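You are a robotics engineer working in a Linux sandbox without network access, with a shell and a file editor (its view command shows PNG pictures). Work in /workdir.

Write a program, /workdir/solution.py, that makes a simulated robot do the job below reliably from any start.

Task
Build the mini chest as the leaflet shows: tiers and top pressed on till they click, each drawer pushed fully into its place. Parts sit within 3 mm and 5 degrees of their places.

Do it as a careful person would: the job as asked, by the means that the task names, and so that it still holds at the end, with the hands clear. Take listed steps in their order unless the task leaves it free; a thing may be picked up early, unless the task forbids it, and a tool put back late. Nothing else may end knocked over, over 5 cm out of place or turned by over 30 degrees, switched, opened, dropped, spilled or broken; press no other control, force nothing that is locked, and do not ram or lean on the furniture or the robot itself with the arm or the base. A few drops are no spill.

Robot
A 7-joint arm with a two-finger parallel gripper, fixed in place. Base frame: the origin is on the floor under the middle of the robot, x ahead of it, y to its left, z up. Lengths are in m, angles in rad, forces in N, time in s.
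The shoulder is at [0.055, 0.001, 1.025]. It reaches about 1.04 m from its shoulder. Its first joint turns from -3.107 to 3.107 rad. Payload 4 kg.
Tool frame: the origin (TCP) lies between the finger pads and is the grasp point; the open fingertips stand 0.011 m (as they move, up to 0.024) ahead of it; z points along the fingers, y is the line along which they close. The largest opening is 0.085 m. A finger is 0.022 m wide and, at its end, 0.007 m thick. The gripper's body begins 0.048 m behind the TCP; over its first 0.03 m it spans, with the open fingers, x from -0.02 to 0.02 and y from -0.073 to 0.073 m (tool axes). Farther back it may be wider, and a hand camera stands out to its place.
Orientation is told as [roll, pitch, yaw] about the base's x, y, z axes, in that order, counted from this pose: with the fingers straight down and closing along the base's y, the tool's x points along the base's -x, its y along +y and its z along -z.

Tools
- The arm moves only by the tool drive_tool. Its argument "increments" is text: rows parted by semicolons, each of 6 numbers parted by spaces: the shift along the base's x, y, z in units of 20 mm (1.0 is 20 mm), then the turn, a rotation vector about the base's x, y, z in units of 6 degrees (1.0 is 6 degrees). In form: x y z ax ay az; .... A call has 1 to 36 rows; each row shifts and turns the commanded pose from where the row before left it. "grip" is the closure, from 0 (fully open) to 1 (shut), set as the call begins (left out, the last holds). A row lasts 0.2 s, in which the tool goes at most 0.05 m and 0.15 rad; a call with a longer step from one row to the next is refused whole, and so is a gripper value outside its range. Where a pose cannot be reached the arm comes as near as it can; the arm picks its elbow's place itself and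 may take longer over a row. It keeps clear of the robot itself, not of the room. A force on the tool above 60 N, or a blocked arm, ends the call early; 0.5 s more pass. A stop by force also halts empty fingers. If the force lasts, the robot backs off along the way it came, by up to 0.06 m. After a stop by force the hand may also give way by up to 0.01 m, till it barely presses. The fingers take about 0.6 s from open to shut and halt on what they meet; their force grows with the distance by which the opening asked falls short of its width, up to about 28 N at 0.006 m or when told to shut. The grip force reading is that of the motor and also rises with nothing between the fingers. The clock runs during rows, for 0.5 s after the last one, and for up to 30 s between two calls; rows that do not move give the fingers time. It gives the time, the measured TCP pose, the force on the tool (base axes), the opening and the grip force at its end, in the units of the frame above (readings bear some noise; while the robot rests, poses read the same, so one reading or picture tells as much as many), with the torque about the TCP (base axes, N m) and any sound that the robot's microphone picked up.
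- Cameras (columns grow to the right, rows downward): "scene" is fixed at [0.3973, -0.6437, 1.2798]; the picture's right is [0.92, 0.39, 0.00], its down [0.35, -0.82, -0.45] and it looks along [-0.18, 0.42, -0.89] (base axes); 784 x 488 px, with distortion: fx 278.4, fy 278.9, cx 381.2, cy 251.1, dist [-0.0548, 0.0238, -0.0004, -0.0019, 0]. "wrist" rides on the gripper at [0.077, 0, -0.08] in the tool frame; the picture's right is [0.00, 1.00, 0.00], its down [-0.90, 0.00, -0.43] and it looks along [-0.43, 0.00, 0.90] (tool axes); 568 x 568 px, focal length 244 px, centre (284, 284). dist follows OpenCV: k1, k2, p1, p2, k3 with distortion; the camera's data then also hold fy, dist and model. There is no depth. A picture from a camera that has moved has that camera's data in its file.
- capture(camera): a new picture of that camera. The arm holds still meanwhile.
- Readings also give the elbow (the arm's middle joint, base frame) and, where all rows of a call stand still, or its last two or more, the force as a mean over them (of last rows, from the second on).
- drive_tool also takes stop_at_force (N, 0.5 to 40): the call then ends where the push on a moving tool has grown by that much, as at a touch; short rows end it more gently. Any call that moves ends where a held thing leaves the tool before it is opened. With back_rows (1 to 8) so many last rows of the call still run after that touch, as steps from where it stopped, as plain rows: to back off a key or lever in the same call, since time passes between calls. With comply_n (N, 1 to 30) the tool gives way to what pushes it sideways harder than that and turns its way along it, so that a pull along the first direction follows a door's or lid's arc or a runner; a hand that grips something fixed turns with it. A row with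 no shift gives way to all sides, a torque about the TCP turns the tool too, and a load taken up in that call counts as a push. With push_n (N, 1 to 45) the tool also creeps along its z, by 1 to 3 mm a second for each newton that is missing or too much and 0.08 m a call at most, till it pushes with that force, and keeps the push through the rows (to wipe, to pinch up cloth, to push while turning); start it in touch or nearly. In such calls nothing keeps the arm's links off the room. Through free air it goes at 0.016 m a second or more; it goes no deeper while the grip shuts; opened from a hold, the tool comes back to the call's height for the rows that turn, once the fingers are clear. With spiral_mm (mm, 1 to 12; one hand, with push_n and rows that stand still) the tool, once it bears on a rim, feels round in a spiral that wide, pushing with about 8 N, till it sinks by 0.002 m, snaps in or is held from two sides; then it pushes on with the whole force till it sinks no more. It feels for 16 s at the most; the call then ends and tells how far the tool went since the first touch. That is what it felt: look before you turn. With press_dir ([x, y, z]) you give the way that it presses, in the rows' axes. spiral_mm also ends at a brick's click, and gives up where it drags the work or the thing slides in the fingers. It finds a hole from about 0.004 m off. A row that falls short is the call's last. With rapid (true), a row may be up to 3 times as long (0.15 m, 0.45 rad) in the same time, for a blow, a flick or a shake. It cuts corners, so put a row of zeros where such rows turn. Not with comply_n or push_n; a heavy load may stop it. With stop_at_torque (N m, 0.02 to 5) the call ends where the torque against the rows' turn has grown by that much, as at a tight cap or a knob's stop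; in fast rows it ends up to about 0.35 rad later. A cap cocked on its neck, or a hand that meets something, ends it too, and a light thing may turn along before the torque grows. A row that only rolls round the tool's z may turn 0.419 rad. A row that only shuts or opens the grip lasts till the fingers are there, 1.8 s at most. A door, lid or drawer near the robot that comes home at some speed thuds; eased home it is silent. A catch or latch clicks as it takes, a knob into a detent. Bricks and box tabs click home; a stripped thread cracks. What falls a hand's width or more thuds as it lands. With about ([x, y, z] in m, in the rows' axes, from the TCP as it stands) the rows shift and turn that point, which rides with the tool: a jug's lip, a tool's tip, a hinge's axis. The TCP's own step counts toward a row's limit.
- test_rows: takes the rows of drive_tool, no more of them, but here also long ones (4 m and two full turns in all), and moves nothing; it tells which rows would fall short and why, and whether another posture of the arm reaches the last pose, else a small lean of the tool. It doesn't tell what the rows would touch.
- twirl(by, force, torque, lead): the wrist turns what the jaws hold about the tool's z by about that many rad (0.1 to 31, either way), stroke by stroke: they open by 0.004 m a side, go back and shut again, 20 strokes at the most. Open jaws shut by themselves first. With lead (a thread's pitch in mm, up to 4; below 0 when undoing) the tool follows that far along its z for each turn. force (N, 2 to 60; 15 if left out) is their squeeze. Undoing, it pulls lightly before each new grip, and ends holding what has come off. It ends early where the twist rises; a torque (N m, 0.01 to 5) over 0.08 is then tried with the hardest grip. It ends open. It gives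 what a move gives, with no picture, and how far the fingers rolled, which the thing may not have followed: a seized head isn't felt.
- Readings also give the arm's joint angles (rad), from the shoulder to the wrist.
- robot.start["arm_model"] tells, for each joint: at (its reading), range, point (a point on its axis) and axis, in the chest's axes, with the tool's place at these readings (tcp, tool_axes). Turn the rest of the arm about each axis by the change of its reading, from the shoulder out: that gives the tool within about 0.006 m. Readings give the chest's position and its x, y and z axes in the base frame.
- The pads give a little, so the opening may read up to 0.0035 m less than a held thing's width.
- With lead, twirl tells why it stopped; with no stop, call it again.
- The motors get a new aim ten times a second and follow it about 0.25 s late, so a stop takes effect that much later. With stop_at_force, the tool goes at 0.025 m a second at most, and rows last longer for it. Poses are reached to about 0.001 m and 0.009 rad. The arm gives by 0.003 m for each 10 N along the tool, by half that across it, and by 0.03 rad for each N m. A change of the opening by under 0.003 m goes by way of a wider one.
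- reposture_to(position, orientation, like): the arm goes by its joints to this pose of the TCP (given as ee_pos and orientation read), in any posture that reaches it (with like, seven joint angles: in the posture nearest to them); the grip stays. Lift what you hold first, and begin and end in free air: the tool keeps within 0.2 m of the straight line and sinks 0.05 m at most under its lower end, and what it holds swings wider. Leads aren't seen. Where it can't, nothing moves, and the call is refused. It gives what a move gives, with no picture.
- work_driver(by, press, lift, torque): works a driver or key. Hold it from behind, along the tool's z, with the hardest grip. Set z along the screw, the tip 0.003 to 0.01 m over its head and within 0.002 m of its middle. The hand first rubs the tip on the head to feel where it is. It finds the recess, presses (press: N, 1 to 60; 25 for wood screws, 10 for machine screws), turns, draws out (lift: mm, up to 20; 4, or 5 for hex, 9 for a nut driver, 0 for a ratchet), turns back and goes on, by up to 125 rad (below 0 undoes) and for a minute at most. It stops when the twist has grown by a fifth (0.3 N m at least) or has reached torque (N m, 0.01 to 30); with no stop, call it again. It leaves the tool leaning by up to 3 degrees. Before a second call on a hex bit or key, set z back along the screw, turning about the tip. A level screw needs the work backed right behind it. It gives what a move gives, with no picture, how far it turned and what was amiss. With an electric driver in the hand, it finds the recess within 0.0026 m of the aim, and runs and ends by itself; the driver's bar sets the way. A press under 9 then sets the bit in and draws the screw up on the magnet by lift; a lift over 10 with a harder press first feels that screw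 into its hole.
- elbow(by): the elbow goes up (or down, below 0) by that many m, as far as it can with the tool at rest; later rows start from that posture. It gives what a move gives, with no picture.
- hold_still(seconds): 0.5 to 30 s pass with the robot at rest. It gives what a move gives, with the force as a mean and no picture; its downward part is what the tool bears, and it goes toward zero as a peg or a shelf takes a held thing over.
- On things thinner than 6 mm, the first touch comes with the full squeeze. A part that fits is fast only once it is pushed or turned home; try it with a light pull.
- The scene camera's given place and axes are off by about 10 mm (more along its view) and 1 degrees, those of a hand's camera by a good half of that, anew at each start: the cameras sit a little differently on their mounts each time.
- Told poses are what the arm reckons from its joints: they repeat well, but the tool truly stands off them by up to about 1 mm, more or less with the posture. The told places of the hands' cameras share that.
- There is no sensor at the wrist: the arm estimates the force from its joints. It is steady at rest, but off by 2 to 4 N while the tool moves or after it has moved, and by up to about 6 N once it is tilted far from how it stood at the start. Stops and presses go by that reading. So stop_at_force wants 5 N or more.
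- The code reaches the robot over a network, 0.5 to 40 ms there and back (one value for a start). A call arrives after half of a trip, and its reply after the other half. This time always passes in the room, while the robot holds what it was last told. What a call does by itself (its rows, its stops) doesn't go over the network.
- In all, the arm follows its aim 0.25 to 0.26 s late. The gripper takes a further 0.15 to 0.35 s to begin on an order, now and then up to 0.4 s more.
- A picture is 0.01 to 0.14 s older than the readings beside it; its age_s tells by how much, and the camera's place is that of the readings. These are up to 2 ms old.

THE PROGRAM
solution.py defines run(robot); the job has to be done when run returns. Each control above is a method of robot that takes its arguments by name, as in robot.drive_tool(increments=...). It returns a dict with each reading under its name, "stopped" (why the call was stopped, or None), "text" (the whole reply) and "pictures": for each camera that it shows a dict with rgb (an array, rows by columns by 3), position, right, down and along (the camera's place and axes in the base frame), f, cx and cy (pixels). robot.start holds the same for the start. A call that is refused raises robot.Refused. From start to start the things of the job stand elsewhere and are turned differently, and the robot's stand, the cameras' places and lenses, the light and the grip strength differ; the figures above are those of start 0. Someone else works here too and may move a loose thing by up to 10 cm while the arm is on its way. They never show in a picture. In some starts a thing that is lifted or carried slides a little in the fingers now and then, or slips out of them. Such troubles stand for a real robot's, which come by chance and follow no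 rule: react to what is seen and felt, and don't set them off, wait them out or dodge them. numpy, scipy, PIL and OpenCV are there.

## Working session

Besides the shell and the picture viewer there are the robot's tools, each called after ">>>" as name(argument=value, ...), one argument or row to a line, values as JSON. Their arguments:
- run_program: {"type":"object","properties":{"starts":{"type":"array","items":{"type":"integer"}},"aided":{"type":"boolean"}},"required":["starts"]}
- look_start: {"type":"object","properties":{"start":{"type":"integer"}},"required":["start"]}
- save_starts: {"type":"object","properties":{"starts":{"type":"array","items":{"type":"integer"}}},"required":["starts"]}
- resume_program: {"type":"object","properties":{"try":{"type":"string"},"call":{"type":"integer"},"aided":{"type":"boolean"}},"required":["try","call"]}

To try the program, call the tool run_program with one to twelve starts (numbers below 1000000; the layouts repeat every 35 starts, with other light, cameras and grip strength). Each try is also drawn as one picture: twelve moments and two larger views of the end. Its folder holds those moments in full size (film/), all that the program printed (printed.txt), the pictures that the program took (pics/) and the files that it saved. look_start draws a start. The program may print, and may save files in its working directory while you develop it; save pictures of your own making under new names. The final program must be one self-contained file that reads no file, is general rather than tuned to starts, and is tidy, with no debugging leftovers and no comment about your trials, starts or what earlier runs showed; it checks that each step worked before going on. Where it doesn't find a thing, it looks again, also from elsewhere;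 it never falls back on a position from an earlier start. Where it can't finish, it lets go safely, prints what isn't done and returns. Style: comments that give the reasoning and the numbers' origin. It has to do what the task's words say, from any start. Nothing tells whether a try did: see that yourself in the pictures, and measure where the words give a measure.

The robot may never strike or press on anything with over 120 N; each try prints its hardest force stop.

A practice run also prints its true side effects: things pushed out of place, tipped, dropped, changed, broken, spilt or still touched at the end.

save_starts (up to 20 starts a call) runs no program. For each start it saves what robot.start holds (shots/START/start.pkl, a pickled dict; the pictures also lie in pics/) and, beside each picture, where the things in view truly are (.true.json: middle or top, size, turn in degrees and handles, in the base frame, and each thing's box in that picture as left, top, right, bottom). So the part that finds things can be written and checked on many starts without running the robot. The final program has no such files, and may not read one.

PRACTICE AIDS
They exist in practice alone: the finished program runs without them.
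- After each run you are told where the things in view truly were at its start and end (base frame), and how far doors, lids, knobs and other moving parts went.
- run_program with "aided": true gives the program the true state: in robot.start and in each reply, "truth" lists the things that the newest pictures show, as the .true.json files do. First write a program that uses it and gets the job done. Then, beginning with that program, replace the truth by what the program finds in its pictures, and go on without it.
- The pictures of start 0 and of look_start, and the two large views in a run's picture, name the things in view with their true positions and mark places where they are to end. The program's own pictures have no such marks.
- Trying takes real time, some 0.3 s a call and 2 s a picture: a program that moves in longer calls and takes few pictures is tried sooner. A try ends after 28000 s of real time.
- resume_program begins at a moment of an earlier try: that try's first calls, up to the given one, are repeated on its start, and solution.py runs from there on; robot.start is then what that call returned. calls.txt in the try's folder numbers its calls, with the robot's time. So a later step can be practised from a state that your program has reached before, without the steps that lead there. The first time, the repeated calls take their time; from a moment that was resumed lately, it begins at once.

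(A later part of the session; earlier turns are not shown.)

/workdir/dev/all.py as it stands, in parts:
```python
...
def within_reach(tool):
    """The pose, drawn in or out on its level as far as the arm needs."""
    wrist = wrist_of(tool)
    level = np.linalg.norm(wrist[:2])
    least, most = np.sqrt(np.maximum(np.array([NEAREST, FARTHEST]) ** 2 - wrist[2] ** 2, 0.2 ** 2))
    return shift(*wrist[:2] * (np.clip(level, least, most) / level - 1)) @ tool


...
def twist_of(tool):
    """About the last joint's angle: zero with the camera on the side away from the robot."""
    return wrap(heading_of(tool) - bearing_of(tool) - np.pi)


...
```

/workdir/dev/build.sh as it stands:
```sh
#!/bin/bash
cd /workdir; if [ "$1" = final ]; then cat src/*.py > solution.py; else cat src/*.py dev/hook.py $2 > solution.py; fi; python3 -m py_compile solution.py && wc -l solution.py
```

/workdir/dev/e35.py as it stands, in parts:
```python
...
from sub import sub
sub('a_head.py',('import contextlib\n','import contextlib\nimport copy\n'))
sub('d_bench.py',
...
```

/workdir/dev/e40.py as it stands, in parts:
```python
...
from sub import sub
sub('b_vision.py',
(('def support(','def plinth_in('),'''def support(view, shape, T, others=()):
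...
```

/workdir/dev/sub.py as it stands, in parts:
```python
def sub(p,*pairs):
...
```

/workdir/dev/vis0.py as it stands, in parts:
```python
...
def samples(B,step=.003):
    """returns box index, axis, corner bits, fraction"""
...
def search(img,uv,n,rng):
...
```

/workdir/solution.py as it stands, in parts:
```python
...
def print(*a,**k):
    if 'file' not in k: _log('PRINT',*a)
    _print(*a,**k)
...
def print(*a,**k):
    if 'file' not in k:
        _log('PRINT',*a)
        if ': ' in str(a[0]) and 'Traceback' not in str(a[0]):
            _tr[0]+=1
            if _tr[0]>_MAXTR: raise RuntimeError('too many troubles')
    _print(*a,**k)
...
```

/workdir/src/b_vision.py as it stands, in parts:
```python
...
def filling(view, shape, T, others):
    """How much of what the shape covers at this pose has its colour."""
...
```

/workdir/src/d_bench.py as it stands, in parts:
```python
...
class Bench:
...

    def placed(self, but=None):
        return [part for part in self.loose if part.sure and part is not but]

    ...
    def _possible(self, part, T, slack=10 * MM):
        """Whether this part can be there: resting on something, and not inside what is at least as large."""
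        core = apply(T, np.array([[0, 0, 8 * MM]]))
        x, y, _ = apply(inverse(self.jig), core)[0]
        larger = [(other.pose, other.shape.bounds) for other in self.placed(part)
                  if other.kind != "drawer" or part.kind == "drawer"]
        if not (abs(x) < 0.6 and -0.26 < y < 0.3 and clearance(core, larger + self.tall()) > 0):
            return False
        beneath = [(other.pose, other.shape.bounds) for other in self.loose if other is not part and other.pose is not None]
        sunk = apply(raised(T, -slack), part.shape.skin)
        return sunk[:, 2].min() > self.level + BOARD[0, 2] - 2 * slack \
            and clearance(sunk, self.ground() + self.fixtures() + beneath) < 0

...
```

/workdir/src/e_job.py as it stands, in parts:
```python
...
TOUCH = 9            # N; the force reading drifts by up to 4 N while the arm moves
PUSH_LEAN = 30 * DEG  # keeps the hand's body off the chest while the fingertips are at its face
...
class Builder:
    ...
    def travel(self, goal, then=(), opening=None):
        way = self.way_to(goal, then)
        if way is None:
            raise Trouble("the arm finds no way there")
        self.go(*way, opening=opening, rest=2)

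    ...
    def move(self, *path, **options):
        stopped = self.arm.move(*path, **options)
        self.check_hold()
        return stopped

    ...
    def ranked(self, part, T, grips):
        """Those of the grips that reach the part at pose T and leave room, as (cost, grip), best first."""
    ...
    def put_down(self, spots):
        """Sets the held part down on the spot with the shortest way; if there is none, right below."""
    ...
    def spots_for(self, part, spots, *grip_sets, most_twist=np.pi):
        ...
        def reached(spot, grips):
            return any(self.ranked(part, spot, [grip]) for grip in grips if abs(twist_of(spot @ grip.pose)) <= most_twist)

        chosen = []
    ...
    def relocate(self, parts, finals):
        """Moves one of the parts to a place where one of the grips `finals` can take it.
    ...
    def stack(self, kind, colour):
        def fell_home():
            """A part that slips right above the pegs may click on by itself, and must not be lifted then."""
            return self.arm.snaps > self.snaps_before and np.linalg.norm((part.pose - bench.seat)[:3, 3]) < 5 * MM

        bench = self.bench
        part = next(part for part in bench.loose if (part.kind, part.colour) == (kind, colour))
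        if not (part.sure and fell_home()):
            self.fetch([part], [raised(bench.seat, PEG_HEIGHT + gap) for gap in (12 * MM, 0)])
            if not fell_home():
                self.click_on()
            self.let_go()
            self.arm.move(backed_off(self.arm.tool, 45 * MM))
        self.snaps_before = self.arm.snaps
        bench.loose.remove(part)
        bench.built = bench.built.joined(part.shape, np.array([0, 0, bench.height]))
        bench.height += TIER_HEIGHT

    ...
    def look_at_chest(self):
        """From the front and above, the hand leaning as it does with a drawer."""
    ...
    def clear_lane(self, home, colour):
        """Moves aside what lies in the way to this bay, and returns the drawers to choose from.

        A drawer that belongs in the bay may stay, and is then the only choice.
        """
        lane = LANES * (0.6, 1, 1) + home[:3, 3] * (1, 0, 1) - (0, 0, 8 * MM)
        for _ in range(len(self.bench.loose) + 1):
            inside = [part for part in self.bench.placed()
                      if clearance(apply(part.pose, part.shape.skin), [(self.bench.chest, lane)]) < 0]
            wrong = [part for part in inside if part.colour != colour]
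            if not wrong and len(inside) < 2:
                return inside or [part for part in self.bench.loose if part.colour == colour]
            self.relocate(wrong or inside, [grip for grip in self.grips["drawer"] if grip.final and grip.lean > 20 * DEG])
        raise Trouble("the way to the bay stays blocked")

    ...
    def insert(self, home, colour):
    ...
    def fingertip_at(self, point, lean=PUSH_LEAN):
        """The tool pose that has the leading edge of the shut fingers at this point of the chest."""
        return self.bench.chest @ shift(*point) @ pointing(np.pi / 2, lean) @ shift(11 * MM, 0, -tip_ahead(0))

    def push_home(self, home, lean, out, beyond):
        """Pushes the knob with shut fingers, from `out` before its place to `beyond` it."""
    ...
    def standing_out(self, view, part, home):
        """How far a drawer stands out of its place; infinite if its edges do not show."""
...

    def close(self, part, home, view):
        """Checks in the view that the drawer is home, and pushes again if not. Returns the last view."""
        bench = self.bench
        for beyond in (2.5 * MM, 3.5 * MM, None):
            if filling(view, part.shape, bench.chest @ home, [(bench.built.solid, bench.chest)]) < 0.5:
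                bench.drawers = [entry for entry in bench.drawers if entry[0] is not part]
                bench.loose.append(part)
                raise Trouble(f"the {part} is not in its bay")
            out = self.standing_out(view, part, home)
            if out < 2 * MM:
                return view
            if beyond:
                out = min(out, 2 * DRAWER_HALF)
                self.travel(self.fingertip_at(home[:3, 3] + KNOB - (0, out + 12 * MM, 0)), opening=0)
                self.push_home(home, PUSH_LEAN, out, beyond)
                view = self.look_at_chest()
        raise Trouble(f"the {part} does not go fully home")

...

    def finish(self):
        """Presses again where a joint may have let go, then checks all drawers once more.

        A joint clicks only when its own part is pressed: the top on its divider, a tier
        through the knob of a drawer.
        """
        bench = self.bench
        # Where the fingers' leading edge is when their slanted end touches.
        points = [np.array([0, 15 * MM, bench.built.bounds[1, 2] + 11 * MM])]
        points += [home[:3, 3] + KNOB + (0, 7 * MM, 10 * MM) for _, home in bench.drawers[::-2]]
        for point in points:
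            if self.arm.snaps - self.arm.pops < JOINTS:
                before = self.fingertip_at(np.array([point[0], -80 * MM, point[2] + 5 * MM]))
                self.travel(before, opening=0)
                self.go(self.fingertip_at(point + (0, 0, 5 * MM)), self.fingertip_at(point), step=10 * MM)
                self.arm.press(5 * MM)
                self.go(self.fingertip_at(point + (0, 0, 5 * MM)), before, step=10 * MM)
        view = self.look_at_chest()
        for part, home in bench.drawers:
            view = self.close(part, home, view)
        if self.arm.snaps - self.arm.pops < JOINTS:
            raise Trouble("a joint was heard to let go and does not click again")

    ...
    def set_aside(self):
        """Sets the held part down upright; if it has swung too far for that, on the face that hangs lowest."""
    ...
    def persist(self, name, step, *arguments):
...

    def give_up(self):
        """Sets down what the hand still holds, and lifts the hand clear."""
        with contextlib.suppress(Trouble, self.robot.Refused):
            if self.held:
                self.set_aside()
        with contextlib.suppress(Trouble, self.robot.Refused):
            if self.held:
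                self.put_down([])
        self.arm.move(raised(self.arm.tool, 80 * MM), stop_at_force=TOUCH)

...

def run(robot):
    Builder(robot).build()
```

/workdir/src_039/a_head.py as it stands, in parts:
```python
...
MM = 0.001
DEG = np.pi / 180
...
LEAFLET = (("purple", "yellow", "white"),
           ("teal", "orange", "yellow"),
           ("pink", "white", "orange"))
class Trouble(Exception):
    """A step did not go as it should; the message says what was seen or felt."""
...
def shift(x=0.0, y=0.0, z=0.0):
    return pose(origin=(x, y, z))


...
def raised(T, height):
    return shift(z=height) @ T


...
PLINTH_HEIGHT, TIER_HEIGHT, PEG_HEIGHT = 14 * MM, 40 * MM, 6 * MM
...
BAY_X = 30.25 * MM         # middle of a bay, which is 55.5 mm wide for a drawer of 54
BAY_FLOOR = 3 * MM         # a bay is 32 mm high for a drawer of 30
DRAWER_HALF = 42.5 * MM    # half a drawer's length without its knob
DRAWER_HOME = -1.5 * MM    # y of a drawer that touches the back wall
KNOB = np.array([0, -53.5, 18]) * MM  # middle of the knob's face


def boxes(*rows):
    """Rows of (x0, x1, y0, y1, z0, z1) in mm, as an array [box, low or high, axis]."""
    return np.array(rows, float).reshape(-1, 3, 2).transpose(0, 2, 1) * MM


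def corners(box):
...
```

```bash
cd /workdir; grep -E "view|meas orange|TAKE|PRINT|TRUTH|DROP|PUT|held|HEARD" runs/040_start34/log.txt | cut -c1-210 | grep -v "q 0.[0-3].*search" | head -70
```

```text
 428.8 view 0
 428.8     held q 0.70 vis 0.79 (0.5 -43.4 -13.4 | -78.9 -0.0 0.2) in chest (-30.8 -144.5 44.7 | -78.8 0.4 0.0) 0.12 0.40 0.23 0.10 0.15 0.21 0.19 0.20 0.28 0.70 0.70 0.70 0.81
 449.2 DROPPED (-183.3 -116.2 65.9 | -138.2 -4.9 146.8)
 449.2 TRUTH after drop [('whi', array([-16., -82.,  15.]), 0, None), ('ora', array([-203., -145.,   15.]), 180, None), ('ora', array([ 216., -161.,   15.]), 0, None)]
 466.8 view 1
 466.8     meas orange drawer q 0.41 vis 1.00 fill 0.81 (-204.4 -147.2 30.2 | -179.9 0.0 -28.2) search
 466.8     meas orange drawer q 0.40 vis 1.00 fill 0.94 (-202.3 -121.2 32.8 | -73.9 4.1 -118.2) search
 473.6 view 2
 473.6     meas orange drawer q 0.68 vis 0.75 fill 0.95 (217.4 -164.9 -0.2 | -0.1 0.0 -175.2) 
 473.6     meas orange drawer q 0.68 vis 0.75 fill 0.95 (217.4 -164.9 -0.2 | -0.1 0.0 -175.3) 
 477.4 view 3
 477.4     meas orange drawer q 0.78 vis 1.00 fill 0.98 (216.9 -165.5 -0.0 | -0.0 0.0 -175.1) 
 482.9 view 4
 482.9     meas orange drawer q 0.74 vis 0.78 fill 0.98 (216.8 -165.3 -0.0 | 0.0 0.0 -175.3) 
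 487.1 view 5
 487.1     meas orange drawer q 0.75 vis 1.00 fill 0.94 (-199.4 -138.6 30.5 | -180.0 0.8 152.0) search
 487.1 TAKE orange drawer (-199.4 -138.6 30.5 | -180.0 0.8 152.0) grip w 54 lean -130.0 final False
 493.5 view 6
 493.5     meas orange drawer q 0.68 vis 1.00 fill 0.97 (-198.3 -138.8 30.4 | -180.0 -0.0 151.9) 
 493.5     meas orange drawer q 0.68 vis 1.00 fill 0.97 (-198.3 -138.8 30.4 | -180.0 -0.1 151.9) 
 499.7 PUT orange drawer ['(-217.5 -139.0 42.5 | -90.0 0.0 -30.0)', '(-307.5 -73.0 42.5 | -90.0 0.0 -30.0)', '(150.0 -31.0 42.5 | -90.0 0.0 0.0)', '(262.5 -29.0 42.5 | -90.0 0.0 -30.0)']
 509.1 view 7
 509.1     held q 0.59 vis 0.83 (-0.9 8.9 5.3 | 5.4 0.1 -0.0) in chest (147.9 -26.0 79.1 | -84.6 -0.2 -0.2) 0.59 0.52 0.49 0.13 0.27 0.48 0.59 0.59 0.25 0.20 0.24 0.16
 509.1 PRINT x0: the orange drawer does not sit in the fingers as it was taken
 509.1 view 8
 509.1     held q 0.60 vis 0.82 (0.5 0.5 1.0 | 1.4 0.0 0.9) in chest (148.3 -24.9 78.7 | -83.2 0.7 -0.1) 0.60 0.08 0.05 0.24 0.20 0.58 0.59 0.58 0.17 0.21 0.21 0.22
 509.1 PUT orange drawer ['(150.0 -31.0 42.5 | -90.0 0.0 0.0)', '(253.0 -23.5 42.5 | -90.0 0.0 60.0)', '(47.0 -155.5 42.5 | -90.0 0.0 -60.0)', '(-150.0 -31.0 42.5 | -90.0 0.0 0.0)']
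 513.1 view 9
 513.1     held q 0.73 vis 0.93 (-0.1 0.8 4.6 | 6.4 -0.0 0.3) in chest (148.5 -27.1 87.6 | -84.8 -0.6 -0.0) 0.59 0.65 0.24 0.23 0.21 0.57 0.59 0.73 0.14 0.17 0.23 0.22
 513.1 PRINT x0: the orange drawer does not sit in the fingers as it was taken
 513.1 view 10
 513.1     held q 0.69 vis 0.93 (-0.3 0.0 -0.0 | 0.0 -0.0 0.3) in chest (148.2 -27.1 87.5 | -84.8 -0.4 0.0) 0.69
 513.1 PUT orange drawer ['(150.0 -31.0 42.5 | -90.0 0.0 0.0)', '(270.0 -31.0 42.5 | -90.0 0.0 0.0)', '(47.0 -155.5 42.5 | -90.0 0.0 -60.0)', '(-150.0 -53.0 42.5 | -90.0 0.0 0.0)']
 516.7 view 11
 516.7     held q 0.63 vis 0.93 (-0.7 0.1 -0.0 | -0.0 -0.0 -0.0) in chest (149.5 -31.0 87.4 | -89.9 -0.4 0.2) 0.63
 522.4 TAKE orange drawer (150.0 -31.0 42.5 | -90.0 0.0 0.0) grip w 54 lean -130.0 final False
 525.3 view 12
 525.3     meas orange drawer q 0.01 vis 1.00 fill 0.37 (147.7 -36.1 30.0 | -180.0 -0.0 142.8) 
 525.3     meas orange drawer q 0.06 vis 1.00 fill 0.62 (147.8 -47.8 30.1 | -180.0 -0.0 -168.8) 
 525.3     meas orange drawer q 0.72 vis 0.96 fill 0.97 (152.3 -84.0 0.4 | -0.0 -0.1 0.1) search
 525.3 PRINT x0: the orange drawer lies otherwise than it seemed
 529.7 view 13
 529.7     meas orange drawer q 0.80 vis 1.00 fill 0.97 (216.3 -166.0 0.1 | -0.0 -0.0 -175.2) search
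 529.7     meas orange drawer q 0.80 vis 1.00 fill 0.97 (150.7 -83.2 0.8 | 0.0 -0.1 0.4) search
 529.7     meas orange drawer q 0.42 vis 1.00 fill 0.90 (218.3 -191.5 0.1 | -0.0 -0.0 -175.7) search
 529.7     meas orange drawer q 0.80 vis 1.00 fill 0.97 (216.3 -166.0 0.1 | -0.0 -0.0 -175.2) search
 529.7     meas orange drawer q 0.42 vis 1.00 fill 0.90 (218.3 -191.5 0.1 | -0.0 -0.0 -175.7) search
 535.5 view 14
 535.5     meas orange drawer q 0.74 vis 0.97 fill 0.95 (151.0 -83.6 -0.2 | -0.0 0.0 0.7) 
 535.5 TAKE orange drawer (150.7 -83.2 0.8 | 0.0 -0.1 0.4) grip w 54 lean 0.0 final False
 540.9 view 15
 540.9     meas orange drawer q 0.75 vis 1.00 fill 0.99 (150.9 -83.6 0.6 | 0.1 -0.0 0.4) 
 540.9     meas orange drawer q 0.75 vis 0.76 fill 0.99 (216.7 -166.8 0.1 | 0.1 -0.0 -175.1) 
 546.8 PUT orange drawer ['(150.0 -38.0 0.0 | 0.0 0.0 0.0)', '(180.0 -60.0 0.0 | 0.0 0.0 90.0)', '(210.0 -38.0 0.0 | 0.0 0.0 -60.0)', '(240.0 -16.0 0.0 | 0.0 0.0 30.0)']
 549.6 view 16
 549.6     held q 0.65 vis 0.72 (-0.2 0.0 0.0 | 0.2 -0.3 -0.0) in chest (239.8 -15.1 45.6 | 0.3 -0.4 30.1) 0.65
 555.4 TAKE orange drawer (240.0 -16.0 0.0 | 0.0 0.0 30.0) grip w 54 lean 10.0 final True
 562.8 view 17
 562.8     meas orange drawer q 0.77 vis 1.00 fill 0.97 (239.7 -13.6 0.8 | 0.2 0.0 30.1) 
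 562.8     meas orange drawer q 0.64 vis 0.64 fill 0.95 (216.6 -164.6 0.5 | -0.2 -0.0 -175.2) 
 562.8     meas orange drawer q 0.65 vis 0.64 fill 0.95 (216.7 -164.6 0.5 | -0.2 -0.0 -175.1) 
 570.0 view 18
 570.0     held q 0.67 vis 0.78 (0.1 0.7 0.1 | -0.0 0.5 0.3) in chest (239.4 -13.2 51.1 | 0.3 0.4 30.6) 0.67 0.60 0.72
 570.0 NO DROP
 570.0 view 19
 570.0     held q 0.65 vis 0.78 (0.1 0.6 0.1 | -0.0 0.6 0.3) in chest (239.4 -13.2 51.1 | 0.3 0.4 30.6) 0.65 0.57 0.70
 570.0 PUT orange drawer ['(240.0 -16.0 0.0 | 0.0 0.0 30.0)', '(240.0 -16.0 0.0 | 0.0 0.0 120.0)', '(240.0 -16.0 0.0 | 0.0 0.0 -60.0)', '(240.0 -16.0 0.0 | 0.0 0.0 -150.0)']
 573.0 view 20
 573.0     held q 0.67 vis 0.78 (0.1 0.5 0.1 | -0.1 0.7 0.3) in chest (240.3 -15.8 44.5 | -0.2 0.2 30.1) 0.67 0.59 0.72
 578.6 TAKE orange drawer (240.0 -16.0 0.0 | 0.0 0.0 30.0) grip w 54 lean 10.0 final True
```

```bash
cd /workdir; dev/build.sh final; awk 'length>120{print FILENAME":"FNR": "length}' src/*.py; python3 -m pyflakes solution.py 2>&1 | head; python3 - <<'E'
import ast,re
s=open('/workdir/solution.py').read(); t=ast.parse(s)
names=set()
for n in ast.walk(t):
    if isinstance(n,(ast.FunctionDef,ast.ClassDef)): names.add(n.name)
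    if isinstance(n,ast.Name) and isinstance(n.ctx,ast.Store) and n.id.isupper(): names.add(n.id)
    if isinstance(n,ast.Attribute) and isinstance(n.ctx,ast.Store): names.add(n.attr)
print([n for n in names if len(re.findall(r'\b'+n+r'\b',s))<2])
E
grep -n -i -E "trial|start [0-9]|earlier run|practice|debug|TODO" solution.py
```

```text
1770 solution.py
src/d_bench.py:149: 124
src/e_job.py:302: 122
src/e_job.py:460: 122
python3.13: No module named pyflakes
['__str__']
476:        trials = rng.multivariate_normal(mean, covariance, 900, check_valid="ignore")
477:        moves = trials @ jacobian.T
481:        score = table[np.arange(len(keep)), index].mean(1) - 0.004 * (((start + trials) / scatter) ** 2).sum(1)
482:        elite = trials[np.argsort(-score)[:45]]
```

```bash
cd /workdir; cat > dev/margins.py <<'E'
import glob,re,sys,numpy as np
F=[f for f in sorted(glob.glob('runs/*/log.txt')) if f.split('/')[1][:3] in sys.argv[1:]]
def col(p,n=6,rev=False):
    v=sorted(((float(m.group(1)),f.split('/')[1][4:].replace('start','')+'@'+l[:6].strip()) for f in F for l in open(f) for m in [re.search(p,l)] if m),reverse=rev)
    print(p,len(v),v[:n])
col(r'OUT .* fill ([\d.]+)'); col(r'OUT \w+ \w+ ([-\d.]+|inf) ',rev=True); col(r'OUT \w+ \w+ ([-\d.]+|inf) ')
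col(r'chest q ([\d.]+)'); col(r'held q ([\d.]+)'); col(r'TILT ([\d.]+)',rev=True); col(r'PRESS ([\d.]+)',rev=True); col(r'END cpu ([\d.]+)',3,rev=True)
print('stops',[(f.split('/')[1],l[:6],l.split('stopped')[1][:50]) for f in F for l in open(f) if 'stopped' in l][:12])
print('pops',[(f.split('/')[1],l[:6]) for f in F for l in open(f) if 'HEARD' in l and 'snap' not in l])
E
python3 dev/margins.py 029 030 039
```

```text
OUT .* fill ([\d.]+) 327 [(0.82, '30@479.5'), (0.83, '30@309.9'), (0.84, '3@508.4'), (0.85, '28@302.8'), (0.85, '70@493.5'), (0.86, '28@323.0')]
OUT \w+ \w+ ([-\d.]+|inf)  327 [(1.7, '75@643.5'), (1.6, '78@536.6'), (1.6, '72@479.4'), (1.6, '70@491.0'), (1.4, '85@490.9'), (1.4, '28@513.6')]
OUT \w+ \w+ ([-\d.]+|inf)  327 [(-1.8, '28@462.1'), (-1.7, '28@467.2'), (-1.7, '85@493.3'), (-1.6, '23@433.4'), (-1.6, '75@643.5'), (-1.5, '34@681.5')]
chest q ([\d.]+) 579 [(0.0, '30@129.1'), (0.0, '31@102.0'), (0.0, '31@117.0'), (0.0, '34@132.6'), (0.0, '34@138.7'), (0.0, '3@100.1')]
held q ([\d.]+) 412 [(0.15, '34@428.8'), (0.37, '4@397.1'), (0.56, '70@91.8'), (0.6, '70@88.9'), (0.61, '30@96.6'), (0.61, '4@89.3')]
TILT ([\d.]+) 165 [(0.5, '85@261.8'), (0.5, '28@324.3'), (0.25, '85@475.1'), (0.25, '85@437.5'), (0.25, '84@405.7'), (0.25, '77@495.3')]
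PRESS ([\d.]+) 97 [(0.006, '9@72.9'), (0.006, '9@122.7'), (0.006, '85@225.8'), (0.006, '85@185.9'), (0.006, '85@156.2'), (0.006, '85@126.7')]
END cpu ([\d.]+) 28 [(70.0, '84@578.4'), (70.0, '34@681.5'), (63.0, '75@643.5')]
stops [('029_start23', ' 193.0', ' in row 3: the force on the tool changed by as muc'), ('029_start23', ' 391.7', ' in row 3: the force on the tool changed by as muc'), ('029_start23', ' 430.0', ' in row 5: the force on the tool changed by as muc'), ('029_start27', ' 113.0', ' in row 3: the force on the tool changed by as muc'), ('029_start27', ' 113.9', ' in row 2: the force on the tool changed by as muc'), ('029_start27', ' 220.2', ' in row 3: the force on the tool changed by as muc'), ('029_start27', ' 448.7', ' in row 3: the force on the tool changed by as muc'), ('029_start27', ' 507.5', ' in row 3: the force on the tool changed by as muc'), ('029_start27', ' 544.0', ' in row 5: the force on the tool changed by as muc'), ('029_start28', ' 362.4', ' in row 2: the force on the tool changed by as muc'), ('029_start28', ' 363.5', ' in row 2: the force on the tool changed by as muc'), ('029_start28', ' 430.8', ' in row 1: the force on the tool changed by as muc')]
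pops [('039_start83', ' 246.7')]
```

```bash
cd /workdir; awk '$1>238 && $1<262' runs/039_start83/log.txt | cut -c1-200 | grep -v test; grep HEARD runs/039_start83/log.txt
```

```text
 238.7   move 1 {'opening': 0, 'rest': 3} at [-289.6 -109.9   30. ] err [-0.1 -0.2  0.1] F [ 0.2  0.8 -0.7] gap 0.054 q [ 0.4 -0.9  0.9 -1.2]   3.2s
 246.7 HEARD thud
 249.2   move 39 {'opening': None, 'rest': 2} at [ -30.8 -141.6   78.8] err [-0.  -1.5 10.9] F [ 0.1 -1.2 -1.2] gap 0.0 q [-0.   0.9  0.1  2.1] THUD stopped in row 11: the held thing left the tool; th
 249.2 PRINT left drawer of row 1: the yellow drawer slipped out of the fingers
 256.3   move 31 {'opening': 0.085, 'rest': 2} at [ -28.2 -180.8  220. ] err [ 1.9  0.8 -0. ] F [-1.   0.4 -0.9] gap 0.0848 q [ 0.4 -0.2  1.1  0. ]   6.6s
 256.3 view 26
 256.3     meas white drawer q 0.86 vis 1.00 fill 0.99 (-199.9 -127.8 0.1 | -0.0 0.1 -26.5) 
 256.3     meas orange drawer q 0.86 vis 0.60 fill 0.99 (-173.1 12.4 0.1 | 0.0 0.1 -26.1) 
 256.3     meas yellow drawer q 0.82 vis 1.00 fill 0.99 (-33.2 -98.2 0.6 | -0.0 -0.0 -5.0) search
 256.3     meas yellow drawer q 0.12 vis 1.00 fill 0.63 (-36.6 -138.0 30.4 | -180.0 0.0 -5.0) search
 256.3     meas yellow drawer q 0.49 vis 0.52 fill 0.95 (-30.3 -64.4 0.0 | 0.0 0.0 175.0) search
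 256.3     meas yellow drawer q 0.17 vis 1.00 fill 0.60 (-9.1 -85.1 30.1 | 180.0 0.1 94.5) search
 256.3 TAKE yellow drawer (-33.2 -98.2 0.6 | -0.0 -0.0 -5.0) grip w 54 lean 22.5 final True
 100.0 HEARD snap
 150.5 HEARD snap
 178.4 HEARD snap
 209.6 HEARD snap
 246.7 HEARD thud
```

```bash
cd /workdir; cat > dev/e41.py <<'E'
import sys; sys.path.insert(0,'dev')
from sub import sub
sub('b_vision.py',
('trials = rng.multivariate_normal','samples = rng.multivariate_normal'),('moves = trials @','moves = samples @'),
('(start + trials)','(start + samples)'),('elite = trials[','elite = samples['))
sub('d_bench.py',
('''        beneath = [(other.pose, other.shape.bounds) for other in self.loose if other is not part and other.pose is not None]
''','''        beneath = [(other.pose, other.shape.bounds) for other in self.loose
                   if other is not part and other.pose is not None]
'''),
('''    def placed(self, but=None):''','''    def drawer_at(self, home):
        return next((part for part, place in self.drawers if place is home), None)

    def placed(self, but=None):'''))
sub('a_head.py',
('''KNOB = np.array([0, -53.5, 18]) * MM  # middle of the knob's face
''','''KNOB = np.array([0, -53.5, 18]) * MM  # middle of the knob's face

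# The bays in the leaflet's order: a name, the drawer's place in the chest, and its colour.
BAYS = [(f"{name} drawer of row {row + 1}",
         shift(side * BAY_X, DRAWER_HOME, PLINTH_HEIGHT + row * TIER_HEIGHT + BAY_FLOOR), colour)
        for row, (_, *colours) in enumerate(LEAFLET)
        for name, side, colour in zip(("left", "right"), (-1, 1), colours)]
'''))
sub('e_job.py',
('''            return any(self.ranked(part, spot, [grip]) for grip in grips if abs(twist_of(spot @ grip.pose)) <= most_twist)
''','''            return any(abs(twist_of(spot @ grip.pose)) <= most_twist and self.ranked(part, spot, [grip])
                       for grip in grips)
'''),
('''            self.relocate(wrong or inside, [grip for grip in self.grips["drawer"] if grip.final and grip.lean > 20 * DEG])
''','''            finals = [grip for grip in self.grips["drawer"] if grip.final and grip.lean > 20 * DEG]
            self.relocate(wrong or inside, finals)
'''),
(('    def close(self','    def finish(self'),'''    def close(self, home, view):
        """Checks in the view that the drawer is home, and pushes again if not. Returns the last view."""
        bench = self.bench
        part = bench.drawer_at(home)
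        # The picture tells a drawer's depth to about 1.5 mm; the job allows 3.
        for allowed, beyond in ((2 * MM, 2.5 * MM), (2 * MM, 3.5 * MM), (3 * MM, None)):
            if filling(view, part.shape, bench.chest @ home, [(bench.built.solid, bench.chest)]) < 0.5:
                bench.drawers = [entry for entry in bench.drawers if entry[0] is not part]
                bench.loose.append(part)
                raise Trouble(f"the {part} is not in its bay")
            out = self.standing_out(view, part, home)
            if out < allowed:
                return view
            if beyond:
                out = min(out, 2 * DRAWER_HALF)
                self.travel(self.fingertip_at(home[:3, 3] + KNOB - (0, out + 12 * MM, 0)), opening=0)
                self.push_home(home, PUSH_LEAN, out, beyond)
                view = self.look_at_chest()
        raise Trouble(f"the {part} does not go fully home")

    def fill(self, home, colour):
        if not self.bench.drawer_at(home):
            self.insert(home, colour)
        self.close(home, self.look_at_chest())

'''),
('''        bench = self.bench
        # Where the fingers' leading edge is when their slanted end touches.
''','''        bench = self.bench
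        for _, home, colour in BAYS:
            if not bench.drawer_at(home):
                self.fill(home, colour)
        # Where the fingers' leading edge is when their slanted end touches.
'''),
('for _, home in bench.drawers[::-2]]','for _, home, _ in BAYS[::-2]]'),
('''        for part, home in bench.drawers:
            view = self.close(part, home, view)
''','''        for _, home, _ in BAYS:
            view = self.close(home, view)
'''),
(('    def give_up(self','def run(robot'),'''    def stand_clear(self):
        """Sets down what the hand still holds, and lifts the hand away."""
        with contextlib.suppress(Trouble, self.robot.Refused):
            if self.held:
                self.set_aside()
        with contextlib.suppress(Trouble, self.robot.Refused):
            if self.held:
                self.put_down([])
        self.arm.move(within_reach(raised(self.arm.tool, 80 * MM)), stop_at_force=TOUCH)

    def build(self):
        steps = [("finding the plinth", self.calibrate)]
        steps += [(f"{row[0]} tier", self.stack, "tier", row[0]) for row in LEAFLET]
        steps += [("top", self.stack, "top", "white"), ("look at the chest", self.look_at_chest)]
        steps += [(name, self.fill, home, colour) for name, home, colour in BAYS]
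        steps.append(("last check", self.finish))
        while steps and self.persist(*steps[0]):
            steps.pop(0)
        self.stand_clear()
        print("Not done: " + ", ".join(name for name, *_ in steps) if steps else "The chest is built.")


'''))
E
python3 dev/e41.py; dev/build.sh dev; awk 'length>120{print FILENAME":"FNR": "length}' src/*.py
```

```text
1865 solution.py
```

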